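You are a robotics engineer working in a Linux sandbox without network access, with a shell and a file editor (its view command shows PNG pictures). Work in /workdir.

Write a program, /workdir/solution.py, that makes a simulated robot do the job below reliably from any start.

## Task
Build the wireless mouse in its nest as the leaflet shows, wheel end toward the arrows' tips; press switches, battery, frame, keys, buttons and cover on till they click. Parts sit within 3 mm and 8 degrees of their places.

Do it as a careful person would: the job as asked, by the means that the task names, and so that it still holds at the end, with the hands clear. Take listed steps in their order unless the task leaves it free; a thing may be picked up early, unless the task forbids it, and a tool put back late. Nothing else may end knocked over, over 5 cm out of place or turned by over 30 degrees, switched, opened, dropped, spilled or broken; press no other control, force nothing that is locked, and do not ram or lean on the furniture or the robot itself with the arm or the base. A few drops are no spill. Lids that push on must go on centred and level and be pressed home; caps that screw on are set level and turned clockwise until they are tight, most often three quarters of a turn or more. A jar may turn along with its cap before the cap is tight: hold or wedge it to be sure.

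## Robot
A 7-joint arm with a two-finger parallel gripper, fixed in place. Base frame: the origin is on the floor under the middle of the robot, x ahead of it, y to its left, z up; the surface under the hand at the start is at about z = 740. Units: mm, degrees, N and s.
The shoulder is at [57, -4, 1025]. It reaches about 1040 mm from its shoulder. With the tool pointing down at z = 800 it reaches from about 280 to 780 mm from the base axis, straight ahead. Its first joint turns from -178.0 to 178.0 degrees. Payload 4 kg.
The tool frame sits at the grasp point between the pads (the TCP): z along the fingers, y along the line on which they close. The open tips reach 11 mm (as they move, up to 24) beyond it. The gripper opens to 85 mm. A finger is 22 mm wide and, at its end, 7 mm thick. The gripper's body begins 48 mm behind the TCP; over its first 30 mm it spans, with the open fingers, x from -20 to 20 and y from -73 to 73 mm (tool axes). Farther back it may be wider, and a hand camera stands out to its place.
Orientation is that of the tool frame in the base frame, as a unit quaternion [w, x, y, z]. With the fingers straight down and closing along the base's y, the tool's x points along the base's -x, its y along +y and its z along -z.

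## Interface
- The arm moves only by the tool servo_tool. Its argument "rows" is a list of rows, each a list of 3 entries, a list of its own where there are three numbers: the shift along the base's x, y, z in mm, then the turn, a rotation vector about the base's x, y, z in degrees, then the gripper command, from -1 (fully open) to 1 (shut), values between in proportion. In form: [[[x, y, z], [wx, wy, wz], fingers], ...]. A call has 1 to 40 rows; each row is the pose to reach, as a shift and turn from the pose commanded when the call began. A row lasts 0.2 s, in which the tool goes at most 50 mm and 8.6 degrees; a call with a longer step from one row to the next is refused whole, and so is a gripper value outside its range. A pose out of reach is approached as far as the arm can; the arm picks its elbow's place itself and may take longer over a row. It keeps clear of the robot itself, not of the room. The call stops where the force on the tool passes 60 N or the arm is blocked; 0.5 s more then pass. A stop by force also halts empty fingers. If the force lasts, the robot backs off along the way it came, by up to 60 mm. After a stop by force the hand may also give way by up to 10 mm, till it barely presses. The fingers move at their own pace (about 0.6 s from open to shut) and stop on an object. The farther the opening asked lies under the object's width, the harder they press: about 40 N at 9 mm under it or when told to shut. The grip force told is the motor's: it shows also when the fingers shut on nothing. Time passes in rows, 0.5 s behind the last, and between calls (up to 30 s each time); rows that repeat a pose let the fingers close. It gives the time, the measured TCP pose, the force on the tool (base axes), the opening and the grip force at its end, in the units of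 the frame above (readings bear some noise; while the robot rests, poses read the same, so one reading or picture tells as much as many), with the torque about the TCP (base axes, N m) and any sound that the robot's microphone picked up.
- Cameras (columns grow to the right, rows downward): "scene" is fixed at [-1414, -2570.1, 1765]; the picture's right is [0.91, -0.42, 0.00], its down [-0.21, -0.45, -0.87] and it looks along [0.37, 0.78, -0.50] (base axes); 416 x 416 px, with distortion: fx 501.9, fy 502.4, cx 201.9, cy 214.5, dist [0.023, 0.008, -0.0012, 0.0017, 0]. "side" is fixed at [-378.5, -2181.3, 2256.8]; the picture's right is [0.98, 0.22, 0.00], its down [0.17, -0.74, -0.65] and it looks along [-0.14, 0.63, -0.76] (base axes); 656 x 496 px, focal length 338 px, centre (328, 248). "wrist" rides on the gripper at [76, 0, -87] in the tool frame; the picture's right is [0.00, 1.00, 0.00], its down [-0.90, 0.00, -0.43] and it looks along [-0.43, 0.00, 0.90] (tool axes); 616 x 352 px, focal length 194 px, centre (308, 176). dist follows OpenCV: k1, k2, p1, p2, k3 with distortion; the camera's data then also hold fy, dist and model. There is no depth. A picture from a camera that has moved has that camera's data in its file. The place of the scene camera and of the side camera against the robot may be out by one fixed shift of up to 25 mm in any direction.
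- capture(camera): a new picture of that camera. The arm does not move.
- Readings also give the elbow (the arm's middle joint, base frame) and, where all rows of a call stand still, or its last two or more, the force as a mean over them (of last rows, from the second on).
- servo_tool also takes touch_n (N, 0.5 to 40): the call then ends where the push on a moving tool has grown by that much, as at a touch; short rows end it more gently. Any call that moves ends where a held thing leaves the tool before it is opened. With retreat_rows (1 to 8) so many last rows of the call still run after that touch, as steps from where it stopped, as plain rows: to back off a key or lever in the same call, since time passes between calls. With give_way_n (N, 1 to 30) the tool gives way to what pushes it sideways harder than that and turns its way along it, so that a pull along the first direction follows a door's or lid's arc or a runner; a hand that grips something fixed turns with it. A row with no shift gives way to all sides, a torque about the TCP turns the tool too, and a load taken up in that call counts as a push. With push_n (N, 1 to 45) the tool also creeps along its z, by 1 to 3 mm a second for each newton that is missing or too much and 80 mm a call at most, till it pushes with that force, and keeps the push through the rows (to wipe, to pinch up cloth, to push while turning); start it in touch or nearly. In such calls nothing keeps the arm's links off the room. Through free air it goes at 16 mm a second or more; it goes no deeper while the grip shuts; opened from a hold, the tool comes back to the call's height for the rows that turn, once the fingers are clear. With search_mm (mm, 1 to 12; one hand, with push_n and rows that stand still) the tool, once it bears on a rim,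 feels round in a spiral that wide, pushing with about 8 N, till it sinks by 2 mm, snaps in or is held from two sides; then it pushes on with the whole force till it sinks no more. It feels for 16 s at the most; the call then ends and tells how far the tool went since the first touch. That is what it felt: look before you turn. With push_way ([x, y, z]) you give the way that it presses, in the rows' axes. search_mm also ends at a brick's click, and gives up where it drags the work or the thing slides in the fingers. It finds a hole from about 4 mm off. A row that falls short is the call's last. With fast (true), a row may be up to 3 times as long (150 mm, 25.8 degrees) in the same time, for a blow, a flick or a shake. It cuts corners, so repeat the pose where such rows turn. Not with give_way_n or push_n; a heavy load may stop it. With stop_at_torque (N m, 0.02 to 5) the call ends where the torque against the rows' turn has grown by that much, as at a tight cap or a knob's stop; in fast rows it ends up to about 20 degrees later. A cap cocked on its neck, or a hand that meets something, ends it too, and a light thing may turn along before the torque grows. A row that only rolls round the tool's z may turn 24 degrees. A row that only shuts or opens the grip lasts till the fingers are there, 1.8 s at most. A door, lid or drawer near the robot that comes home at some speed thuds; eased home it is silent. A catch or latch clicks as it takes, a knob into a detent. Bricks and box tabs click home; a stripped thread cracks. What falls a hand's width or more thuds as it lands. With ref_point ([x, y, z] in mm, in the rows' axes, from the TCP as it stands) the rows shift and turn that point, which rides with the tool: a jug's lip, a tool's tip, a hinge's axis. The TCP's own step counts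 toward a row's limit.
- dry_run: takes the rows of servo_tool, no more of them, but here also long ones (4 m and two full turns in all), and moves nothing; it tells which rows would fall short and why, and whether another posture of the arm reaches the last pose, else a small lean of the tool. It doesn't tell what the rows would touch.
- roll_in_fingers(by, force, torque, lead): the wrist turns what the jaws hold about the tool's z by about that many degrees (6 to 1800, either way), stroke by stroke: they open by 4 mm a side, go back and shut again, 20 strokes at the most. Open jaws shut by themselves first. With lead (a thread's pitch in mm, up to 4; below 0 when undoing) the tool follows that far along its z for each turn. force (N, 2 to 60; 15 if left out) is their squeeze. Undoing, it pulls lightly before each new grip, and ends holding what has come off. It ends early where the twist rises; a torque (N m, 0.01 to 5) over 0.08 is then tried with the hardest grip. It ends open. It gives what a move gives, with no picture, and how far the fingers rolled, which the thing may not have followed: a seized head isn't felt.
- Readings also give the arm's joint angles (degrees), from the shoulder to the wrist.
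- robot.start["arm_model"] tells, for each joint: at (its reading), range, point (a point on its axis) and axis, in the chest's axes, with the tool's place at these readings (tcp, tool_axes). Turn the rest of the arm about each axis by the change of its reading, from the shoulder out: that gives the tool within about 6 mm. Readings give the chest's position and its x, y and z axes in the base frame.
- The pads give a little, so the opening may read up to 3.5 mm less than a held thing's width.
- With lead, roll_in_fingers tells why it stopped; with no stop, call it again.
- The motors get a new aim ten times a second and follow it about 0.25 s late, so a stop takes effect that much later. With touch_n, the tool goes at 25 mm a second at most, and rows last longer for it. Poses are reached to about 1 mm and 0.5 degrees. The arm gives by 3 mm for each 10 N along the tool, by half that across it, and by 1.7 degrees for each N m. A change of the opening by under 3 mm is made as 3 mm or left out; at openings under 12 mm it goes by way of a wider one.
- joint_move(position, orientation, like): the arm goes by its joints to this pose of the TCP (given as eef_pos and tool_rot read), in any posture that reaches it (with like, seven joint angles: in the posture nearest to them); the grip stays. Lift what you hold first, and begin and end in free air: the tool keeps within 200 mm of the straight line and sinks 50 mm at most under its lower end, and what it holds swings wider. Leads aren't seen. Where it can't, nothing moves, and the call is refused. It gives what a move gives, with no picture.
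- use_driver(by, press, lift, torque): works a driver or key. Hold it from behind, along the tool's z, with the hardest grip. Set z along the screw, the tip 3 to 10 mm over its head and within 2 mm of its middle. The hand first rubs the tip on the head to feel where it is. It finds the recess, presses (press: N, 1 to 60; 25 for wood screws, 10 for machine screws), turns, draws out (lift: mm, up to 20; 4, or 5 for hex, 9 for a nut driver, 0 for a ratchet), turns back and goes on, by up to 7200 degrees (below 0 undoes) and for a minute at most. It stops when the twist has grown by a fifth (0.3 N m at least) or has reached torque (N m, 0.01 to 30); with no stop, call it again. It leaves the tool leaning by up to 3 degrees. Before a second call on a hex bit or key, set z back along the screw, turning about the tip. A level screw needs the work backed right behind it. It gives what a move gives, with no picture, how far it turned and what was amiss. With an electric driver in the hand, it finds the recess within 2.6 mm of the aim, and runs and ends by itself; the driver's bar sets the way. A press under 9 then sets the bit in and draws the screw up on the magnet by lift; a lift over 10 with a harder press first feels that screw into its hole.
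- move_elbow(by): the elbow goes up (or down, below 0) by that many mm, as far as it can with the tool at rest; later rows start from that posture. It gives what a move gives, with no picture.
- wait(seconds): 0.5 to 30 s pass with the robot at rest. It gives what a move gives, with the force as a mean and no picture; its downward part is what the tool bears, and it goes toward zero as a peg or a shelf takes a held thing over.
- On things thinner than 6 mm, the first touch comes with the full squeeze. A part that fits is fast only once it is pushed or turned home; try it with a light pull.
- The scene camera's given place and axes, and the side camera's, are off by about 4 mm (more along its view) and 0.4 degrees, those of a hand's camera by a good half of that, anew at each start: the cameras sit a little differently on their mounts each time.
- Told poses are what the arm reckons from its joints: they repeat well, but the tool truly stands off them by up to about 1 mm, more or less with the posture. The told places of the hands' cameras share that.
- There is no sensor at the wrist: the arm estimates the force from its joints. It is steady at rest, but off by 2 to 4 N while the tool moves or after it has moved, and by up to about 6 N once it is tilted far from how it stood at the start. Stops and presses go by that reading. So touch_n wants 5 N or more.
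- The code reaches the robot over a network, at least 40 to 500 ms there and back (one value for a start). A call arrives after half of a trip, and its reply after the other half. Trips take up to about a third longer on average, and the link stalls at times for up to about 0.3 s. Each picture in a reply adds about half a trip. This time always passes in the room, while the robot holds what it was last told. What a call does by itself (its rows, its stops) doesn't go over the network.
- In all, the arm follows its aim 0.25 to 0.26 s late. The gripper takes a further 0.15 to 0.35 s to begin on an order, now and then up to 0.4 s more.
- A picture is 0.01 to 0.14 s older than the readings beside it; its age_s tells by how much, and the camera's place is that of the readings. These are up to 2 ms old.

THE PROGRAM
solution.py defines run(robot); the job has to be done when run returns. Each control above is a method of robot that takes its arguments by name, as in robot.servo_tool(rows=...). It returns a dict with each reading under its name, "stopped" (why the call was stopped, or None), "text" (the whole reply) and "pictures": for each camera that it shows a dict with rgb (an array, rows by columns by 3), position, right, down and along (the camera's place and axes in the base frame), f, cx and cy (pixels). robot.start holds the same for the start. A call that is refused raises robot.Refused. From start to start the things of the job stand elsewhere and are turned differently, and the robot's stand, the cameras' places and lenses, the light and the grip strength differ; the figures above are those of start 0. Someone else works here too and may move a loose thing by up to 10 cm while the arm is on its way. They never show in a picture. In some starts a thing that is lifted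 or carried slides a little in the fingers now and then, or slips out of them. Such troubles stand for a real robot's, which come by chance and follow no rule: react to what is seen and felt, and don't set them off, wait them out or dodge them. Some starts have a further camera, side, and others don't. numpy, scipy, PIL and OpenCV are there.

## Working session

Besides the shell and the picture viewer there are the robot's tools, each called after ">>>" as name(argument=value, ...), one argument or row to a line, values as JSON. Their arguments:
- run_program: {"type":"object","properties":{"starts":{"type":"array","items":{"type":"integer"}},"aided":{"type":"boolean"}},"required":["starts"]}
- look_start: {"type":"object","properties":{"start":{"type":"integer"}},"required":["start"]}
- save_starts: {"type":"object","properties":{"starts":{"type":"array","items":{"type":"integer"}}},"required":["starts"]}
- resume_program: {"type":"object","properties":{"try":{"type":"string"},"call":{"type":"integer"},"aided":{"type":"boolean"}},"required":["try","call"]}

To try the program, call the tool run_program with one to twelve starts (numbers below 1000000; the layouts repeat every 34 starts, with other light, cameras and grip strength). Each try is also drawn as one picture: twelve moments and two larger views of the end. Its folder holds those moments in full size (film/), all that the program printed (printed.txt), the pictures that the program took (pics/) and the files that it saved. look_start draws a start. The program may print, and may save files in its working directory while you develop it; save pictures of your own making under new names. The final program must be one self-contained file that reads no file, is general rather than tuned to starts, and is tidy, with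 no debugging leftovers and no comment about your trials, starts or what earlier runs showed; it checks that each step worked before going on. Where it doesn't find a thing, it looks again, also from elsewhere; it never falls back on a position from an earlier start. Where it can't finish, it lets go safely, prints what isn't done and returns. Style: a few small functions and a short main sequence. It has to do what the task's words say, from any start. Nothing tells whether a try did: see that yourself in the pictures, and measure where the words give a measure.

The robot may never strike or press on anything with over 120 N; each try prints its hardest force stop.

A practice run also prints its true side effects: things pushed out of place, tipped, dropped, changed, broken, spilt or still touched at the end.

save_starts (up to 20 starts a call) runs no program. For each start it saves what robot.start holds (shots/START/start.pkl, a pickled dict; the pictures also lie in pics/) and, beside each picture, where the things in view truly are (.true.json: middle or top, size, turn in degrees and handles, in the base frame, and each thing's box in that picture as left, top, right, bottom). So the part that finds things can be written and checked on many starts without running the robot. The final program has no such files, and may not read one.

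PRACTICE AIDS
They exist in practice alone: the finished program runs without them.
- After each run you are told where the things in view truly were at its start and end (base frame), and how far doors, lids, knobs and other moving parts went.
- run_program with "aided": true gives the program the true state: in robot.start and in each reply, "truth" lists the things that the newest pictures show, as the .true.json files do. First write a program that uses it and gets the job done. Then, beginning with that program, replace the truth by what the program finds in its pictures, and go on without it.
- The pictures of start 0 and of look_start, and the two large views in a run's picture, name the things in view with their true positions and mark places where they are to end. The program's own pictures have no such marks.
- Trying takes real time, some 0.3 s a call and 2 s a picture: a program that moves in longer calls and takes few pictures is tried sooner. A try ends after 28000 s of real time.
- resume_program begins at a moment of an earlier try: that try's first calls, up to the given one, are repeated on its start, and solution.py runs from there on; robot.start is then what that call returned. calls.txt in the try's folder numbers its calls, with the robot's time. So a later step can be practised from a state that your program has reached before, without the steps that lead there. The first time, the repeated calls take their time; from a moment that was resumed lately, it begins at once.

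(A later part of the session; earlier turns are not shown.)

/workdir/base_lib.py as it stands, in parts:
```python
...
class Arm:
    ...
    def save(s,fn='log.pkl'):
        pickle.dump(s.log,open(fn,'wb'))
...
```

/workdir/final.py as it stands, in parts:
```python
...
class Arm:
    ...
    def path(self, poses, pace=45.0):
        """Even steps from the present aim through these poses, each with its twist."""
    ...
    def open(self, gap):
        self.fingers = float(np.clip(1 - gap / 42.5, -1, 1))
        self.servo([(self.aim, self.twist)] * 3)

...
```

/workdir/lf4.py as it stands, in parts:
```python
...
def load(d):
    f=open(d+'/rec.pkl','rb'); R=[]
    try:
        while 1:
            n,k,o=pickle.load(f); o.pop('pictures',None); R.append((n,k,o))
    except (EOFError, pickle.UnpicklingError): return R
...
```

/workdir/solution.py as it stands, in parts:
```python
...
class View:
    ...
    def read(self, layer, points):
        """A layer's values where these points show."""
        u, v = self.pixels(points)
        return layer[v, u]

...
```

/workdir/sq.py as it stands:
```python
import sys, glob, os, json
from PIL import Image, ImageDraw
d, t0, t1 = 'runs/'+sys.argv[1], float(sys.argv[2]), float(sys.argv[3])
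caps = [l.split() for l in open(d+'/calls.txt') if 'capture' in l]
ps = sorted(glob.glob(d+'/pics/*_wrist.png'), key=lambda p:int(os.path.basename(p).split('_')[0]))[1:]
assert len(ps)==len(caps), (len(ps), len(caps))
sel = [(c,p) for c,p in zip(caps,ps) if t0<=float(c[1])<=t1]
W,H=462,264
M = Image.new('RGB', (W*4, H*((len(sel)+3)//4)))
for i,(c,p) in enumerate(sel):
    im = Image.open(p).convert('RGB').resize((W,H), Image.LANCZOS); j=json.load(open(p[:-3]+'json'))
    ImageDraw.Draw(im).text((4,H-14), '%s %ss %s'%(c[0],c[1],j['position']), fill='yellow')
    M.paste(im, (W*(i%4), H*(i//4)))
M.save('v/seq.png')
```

View /workdir/v/all.png

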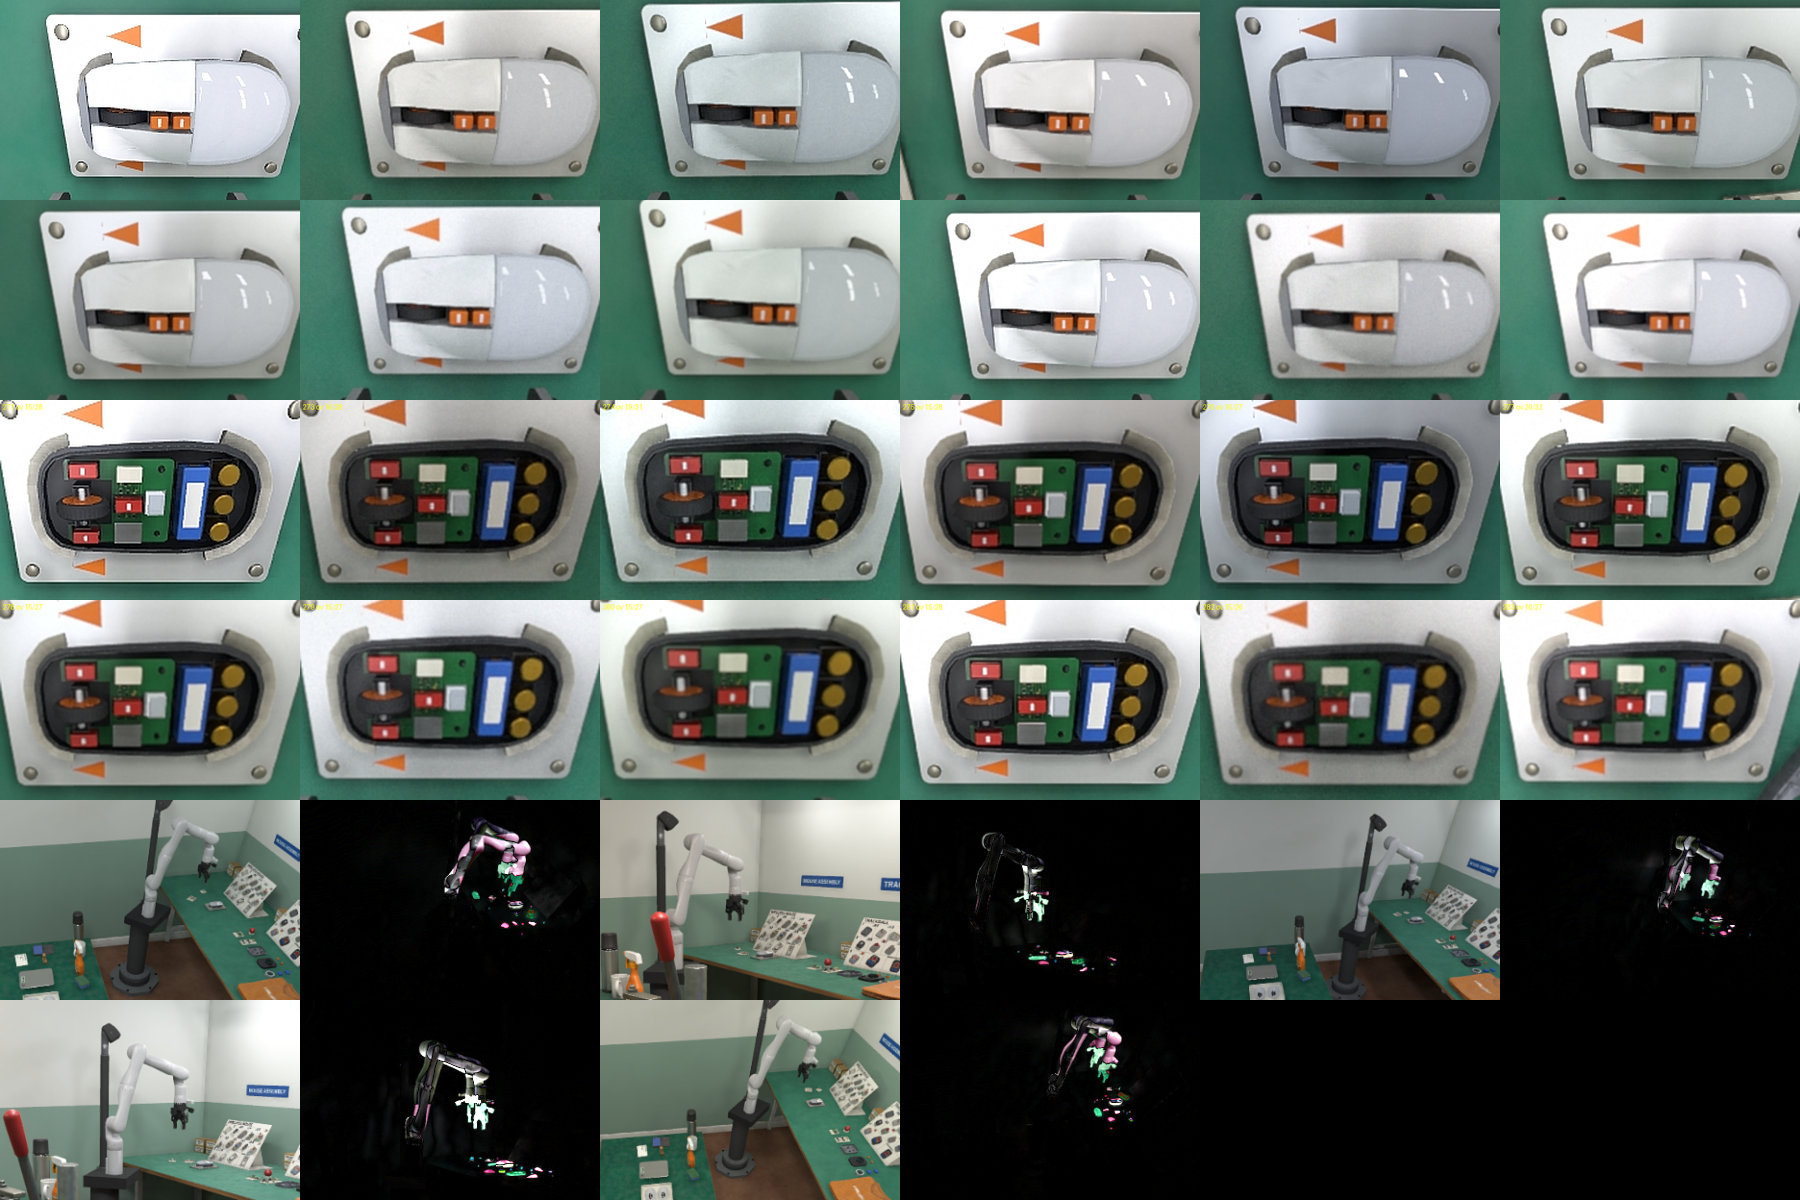

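```bash
cd /workdir && cat > xo.py <<'E'
# the pictures around each overview that follows no placing (= a recovery)
import glob,json,os,sys,numpy as np
from PIL import Image, ImageDraw
rows=[]
for d in sorted(sum((glob.glob('runs/'+a+'*') for a in sys.argv[1:]),[])):
    calls=[l.split() for l in open(d+'/calls.txt')]
    caps=[c for c in calls if c[-1]=='capture']
    ps=sorted(glob.glob(d+'/pics/*_wrist.png'),key=lambda p:int(os.path.basename(p).split('_')[0]))[1:]
    J=[json.load(open(p[:-3]+'json')) for p in ps]; P=np.array([j['position'] for j in J]); A=np.array([j['along'] for j in J])
    G=P+A*((750-P[:,2])/A[:,2])[:,None]
    cnt=(np.linalg.norm(P[:,None]-P[None],axis=2)<3).sum(1); kk=max(j for j in range(1,len(P)) if cnt[j]>8 and cnt[j-1]>8 and 60<np.linalg.norm(P[j]-P[j-1])<90); o1,o2=P[kk-1],P[kk]; y=(o2-o1)[:2]; y/=np.linalg.norm(y); x=np.array([y[1],-y[0]]); n=o1[:2]+55*y-x*(75.7-44)
    O=[k for k in range(len(P)) if np.linalg.norm(P[k]-o1)<3]
    for k in O[2:]:
        placed=np.linalg.norm(G[k-1,:2]-n)<55 and A[k-1,2]<-.88 and int(caps[k][0])-int(caps[k-1][0])>6 and abs(P[k-1,2]-900)<16
        if not placed and k-2 not in O: rows.append((d[9:],caps[k][1],[ps[j] for j in (k-1,k+1,k+2)]))
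W,H=200,150
M=Image.new('RGB',(W*9,H*((len(rows)+2)//3)))
for i,(s,t,q) in enumerate(rows):
    for j,p in enumerate(q):
        im=Image.open(p).convert('RGB').crop((128,0,488,270)).resize((W,H),Image.LANCZOS)
        if not j: ImageDraw.Draw(im).text((3,3),s+' '+t,fill='yellow')
        M.paste(im,(W*(3*(i%3)+j),H*(i//3)))
M.save('v/xo.png'); print(len(rows),sorted({r[0] for r in rows}))
E
python xo.py 067 068; python sq.py 068_start277 1235 1420; python -c "
from PIL import Image
im=Image.open('/workdir/v/seq.png'); im.resize((im.width*3//4,im.height*3//4),Image.LANCZOS).save('/workdir/v/seq.png'); print(im.size)"
```

```text
25 ['start258', 'start259', 'start260', 'start262', 'start265', 'start269', 'start270', 'start273', 'start274', 'start275', 'start276', 'start277', 'start279', 'start283']
(1848, 1584)
```

View /workdir/v/xo.png

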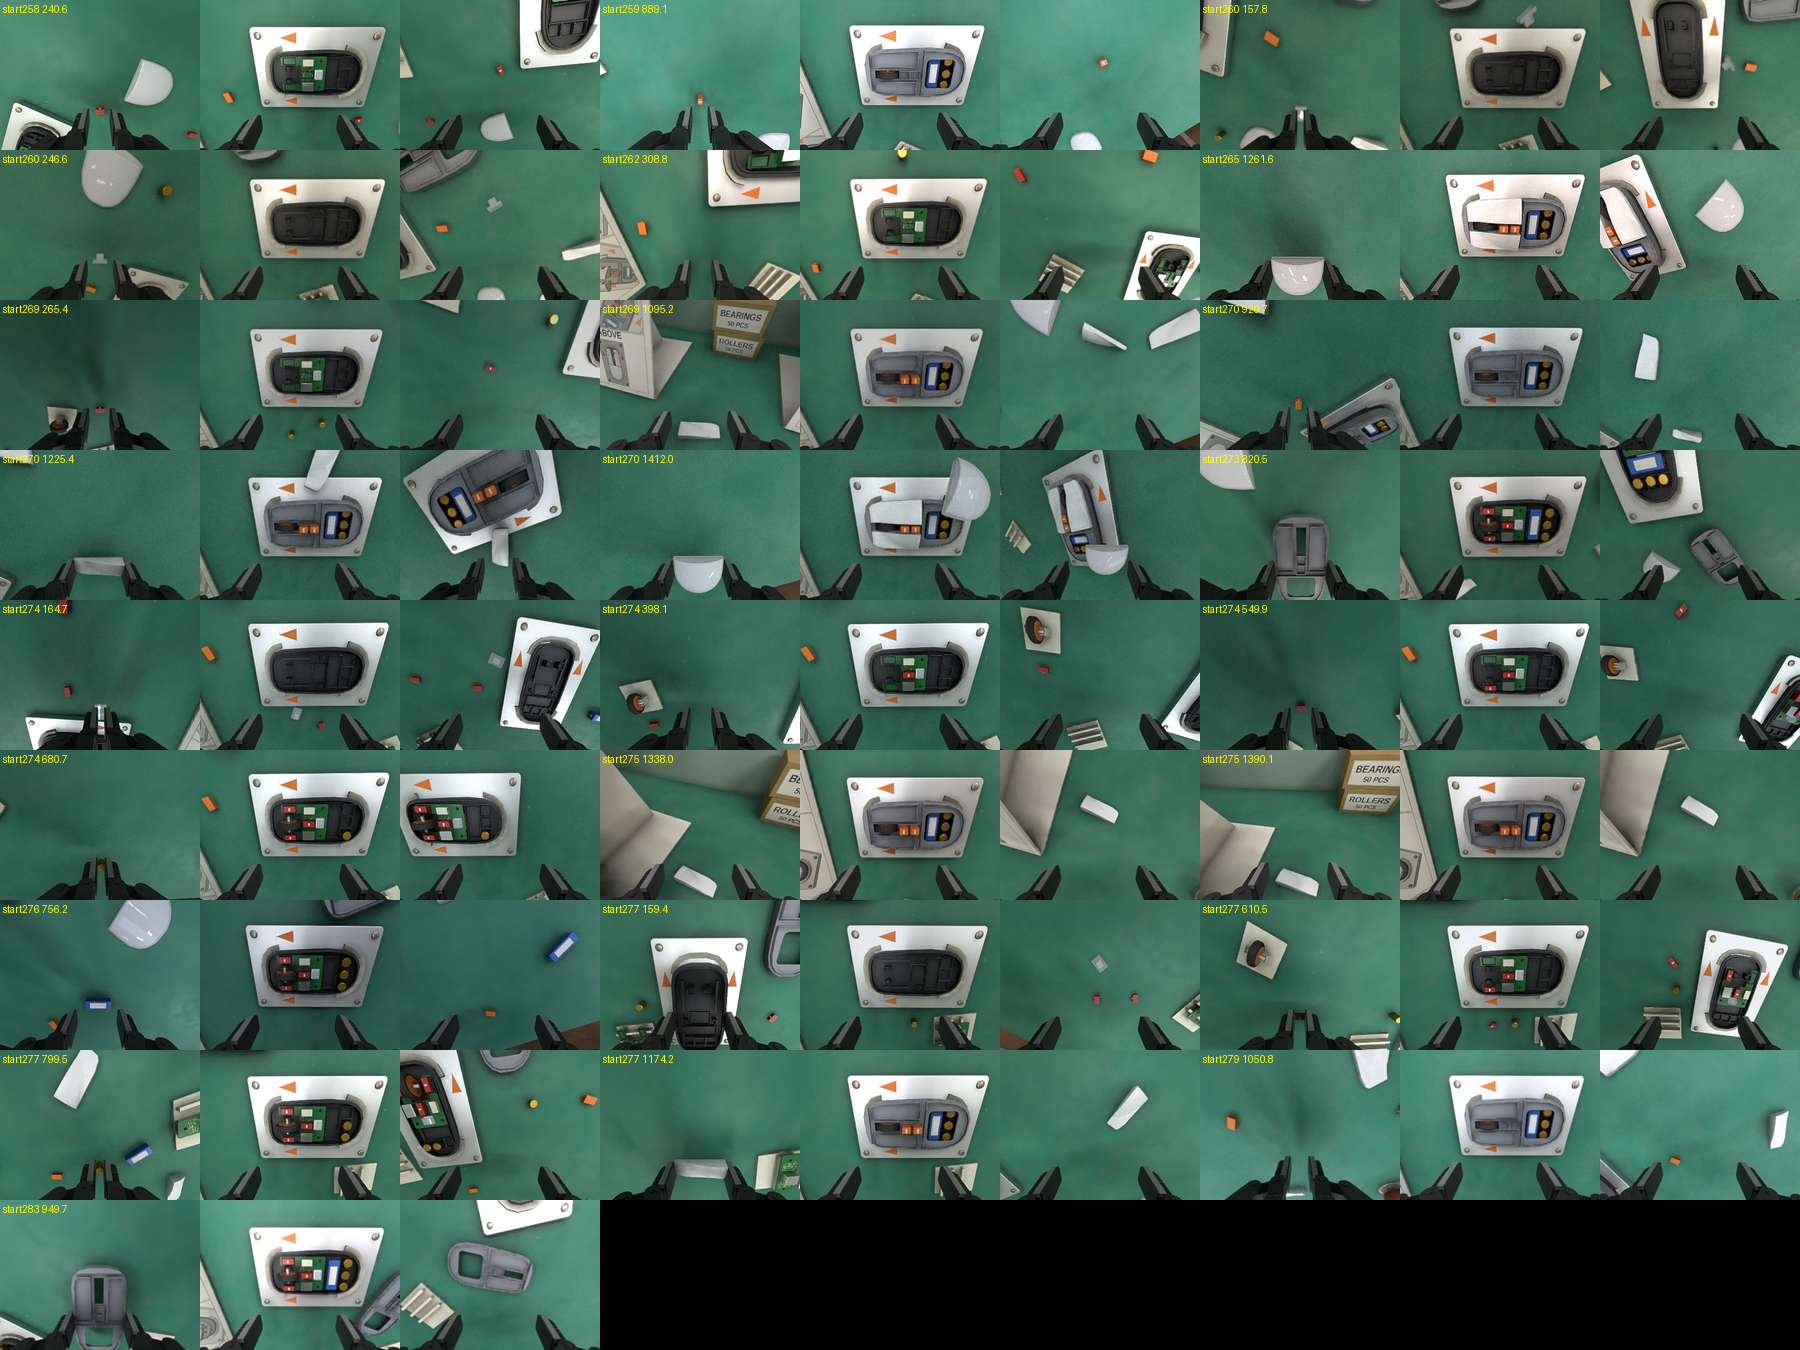

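View /workdir/v/seq.png

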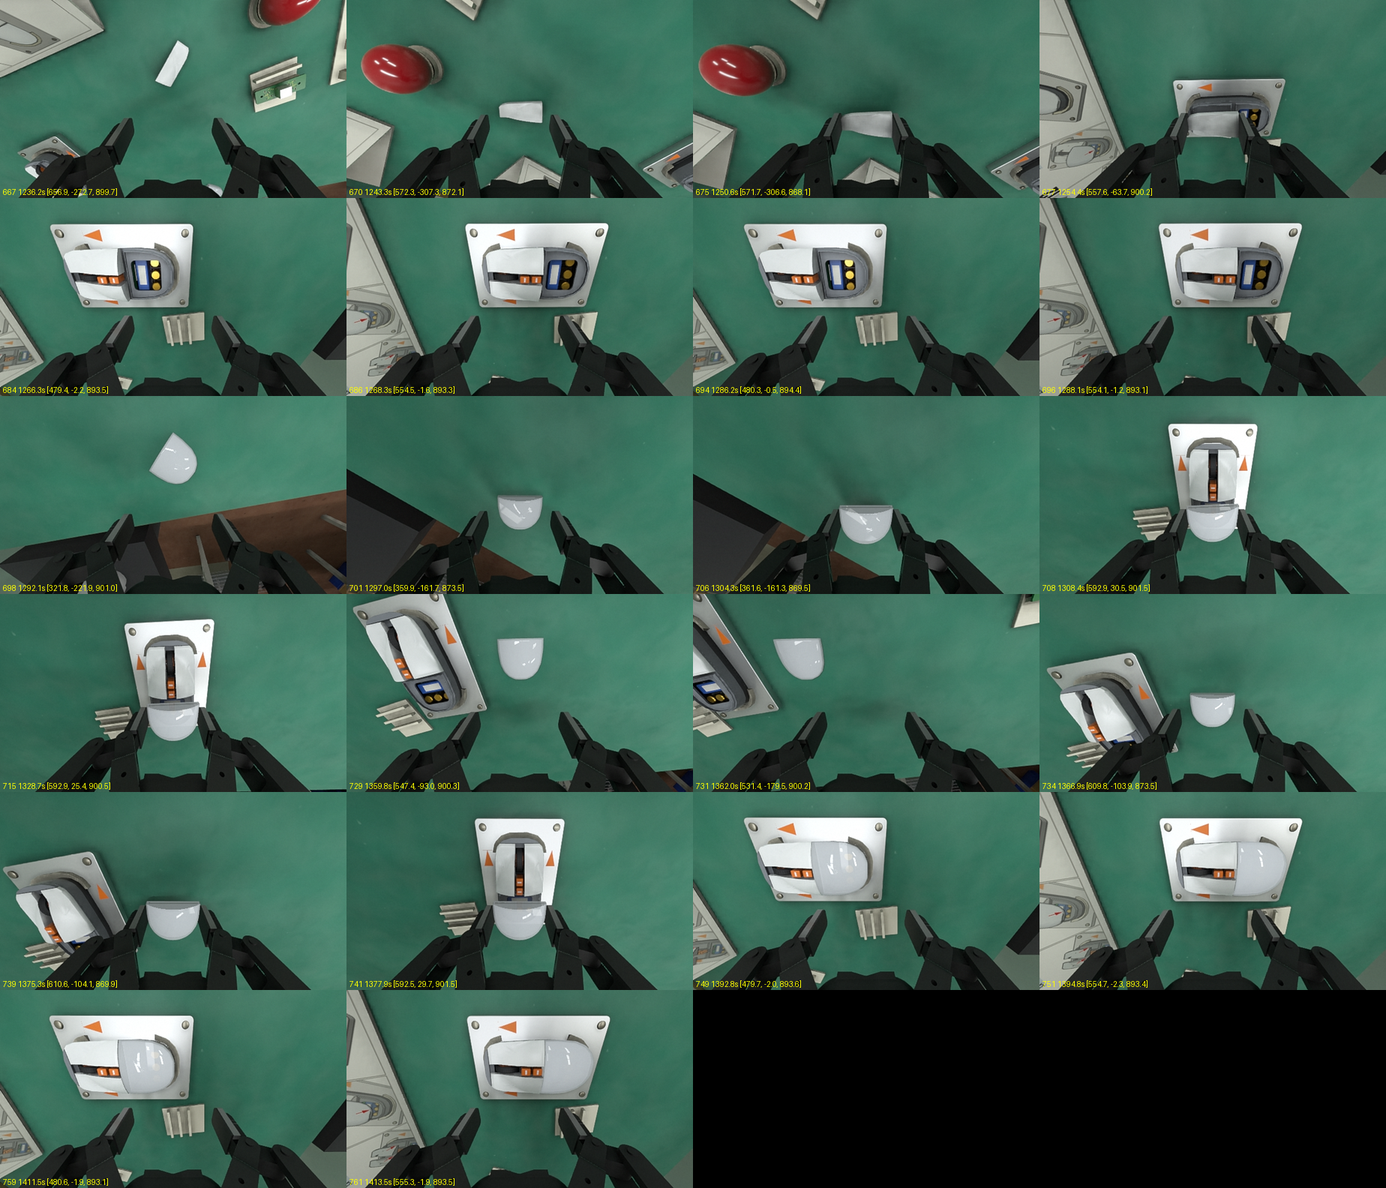

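```bash
cd /workdir; cmp solution.py bak/final_e.py && cmp solution.py runs/068_start283/solution.py && echo same; grep -nE "\bopen\(|pickle|json|truth|\blog\(|imread|np\.load|import os|start [0-9]|trial|debug|TODO" solution.py | grep -v "arm.open(\|def open(\|self.open("; grep -n "print(" solution.py; grep -n "#" solution.py | cut -c1-150; tail -32 solution.py; python - <<'E'
import ast,re
s=open('/workdir/solution.py').read(); t=ast.parse(s)
print('unused:',[n.name for n in ast.walk(t) if isinstance(n,(ast.FunctionDef,ast.ClassDef)) and len(re.findall(r'\b'+n.name+r'\b',s))<2])
print('longest functions:',sorted(((n.end_lineno-n.lineno+1,n.name) for n in ast.walk(t) if isinstance(n,ast.FunctionDef)))[-4:])
E
```

```text
same
312:        def misfit(trial):
314:                                   for (view, camera, _, pose, _), (points, found, normals, _) in zip(scene(trial), pairs)])
1583:        print("Not fitted:", ", ".join(step.part.name for step in STEPS[len(bench.fitted):]))
1585:        print("All parts are in, but one of them hasn't clicked home.")
1587:        print("The mouse is built.")
1597:        print(f"Stopped: {reason}.")
26:# ---------------------------------------------------------------- poses (4 x 4, mm and degrees)
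78:# ---------------------------------------------------------------- shapes
179:# ---------------------------------------------------------------- pictures
181:MOUNT = shift(75.7, 0, -87) @ turn(y=-25.5) @ turn(z=90)    # the hand camera's nominal place on the tool
182:MAT = np.array([0.45, 1.0, 0.78])                           # the table's green; colours are scaled to it
340:# ---------------------------------------------------------------- the parts (x right, y to the wheel end, z from the foot)
465:ON_TABLE = [3, 3, 0.01, 0.01, 0.01, 8]     # how far a fit may shift and turn a part
493:# ---------------------------------------------------------------- the arm
519:        self.clicks = 0                         # catches heard to snap in, less those heard to pop out
520:        self.part, self.held = None, None       # what the fingers hold, and its pose in the tool frame
661:# ---------------------------------------------------------------- the bench
665:BERTH = 35      # how far the hand keeps from tall things wherever it can
712:        self.sightings = []     # (middle, size and colour) of things on the mat
713:        self.left = []          # (part, point) where the hand has put one down or lost one
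714:        self.failed = []        # poses of the tool in which it didn't get hold of a part
715:        self.brushed = []       # poses from which it has tried to push a part off the nest
716:        self.fitted = []        # the steps that are done
880:# ---------------------------------------------------------------- finding loose parts
882:PATIENCE = 3    # after so many failed grasps at one part, another of its kind is preferred
883:CREAM = 17      # the hue under which a pale thing is a stand, and no part
884:GREEN = 0.62    # the greenness that tells the board from a bare rest and from another product's board
1160:# ---------------------------------------------------------------- taking parts and putting them down
1162:TIPPED, ROLLED = 68, 80     # the greatest leans at which the hand puts a small and a large part down
1303:# ---------------------------------------------------------------- standing parts up, and fetching them into reach
1379:# ---------------------------------------------------------------- fitting parts

def park(bench):
    """Puts down what the hand still holds, and takes it well clear of everything."""
    arm = bench.arm
    with contextlib.suppress(Trouble):
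        if arm.part:
            put_back(bench)
    with contextlib.suppress(Trouble):
        withdraw(bench)
        arm.go(raised(arm.aim, 30))
        bench.travel(arm.unpolar(430, arm.polar(arm.aim)[1], bench.table + 250))


def report(bench):
    if len(bench.fitted) < len(STEPS):
        print("Not fitted:", ", ".join(step.part.name for step in STEPS[len(bench.fitted):]))
    elif bench.spare_clicks() < 0:
        print("All parts are in, but one of them hasn't clicked home.")
    else:
        print("The mouse is built.")


def run(robot):
    bench = Bench(Arm(robot))
    try:
        prepare(bench)
        for step in STEPS:
            install(bench, step)
    except Exception as reason:
        print(f"Stopped: {reason}.")
    park(bench)
    report(bench)
unused: []
longest functions: [(24, 'brush_off'), (27, 'take'), (30, 'match'), (38, 'examine')]
```

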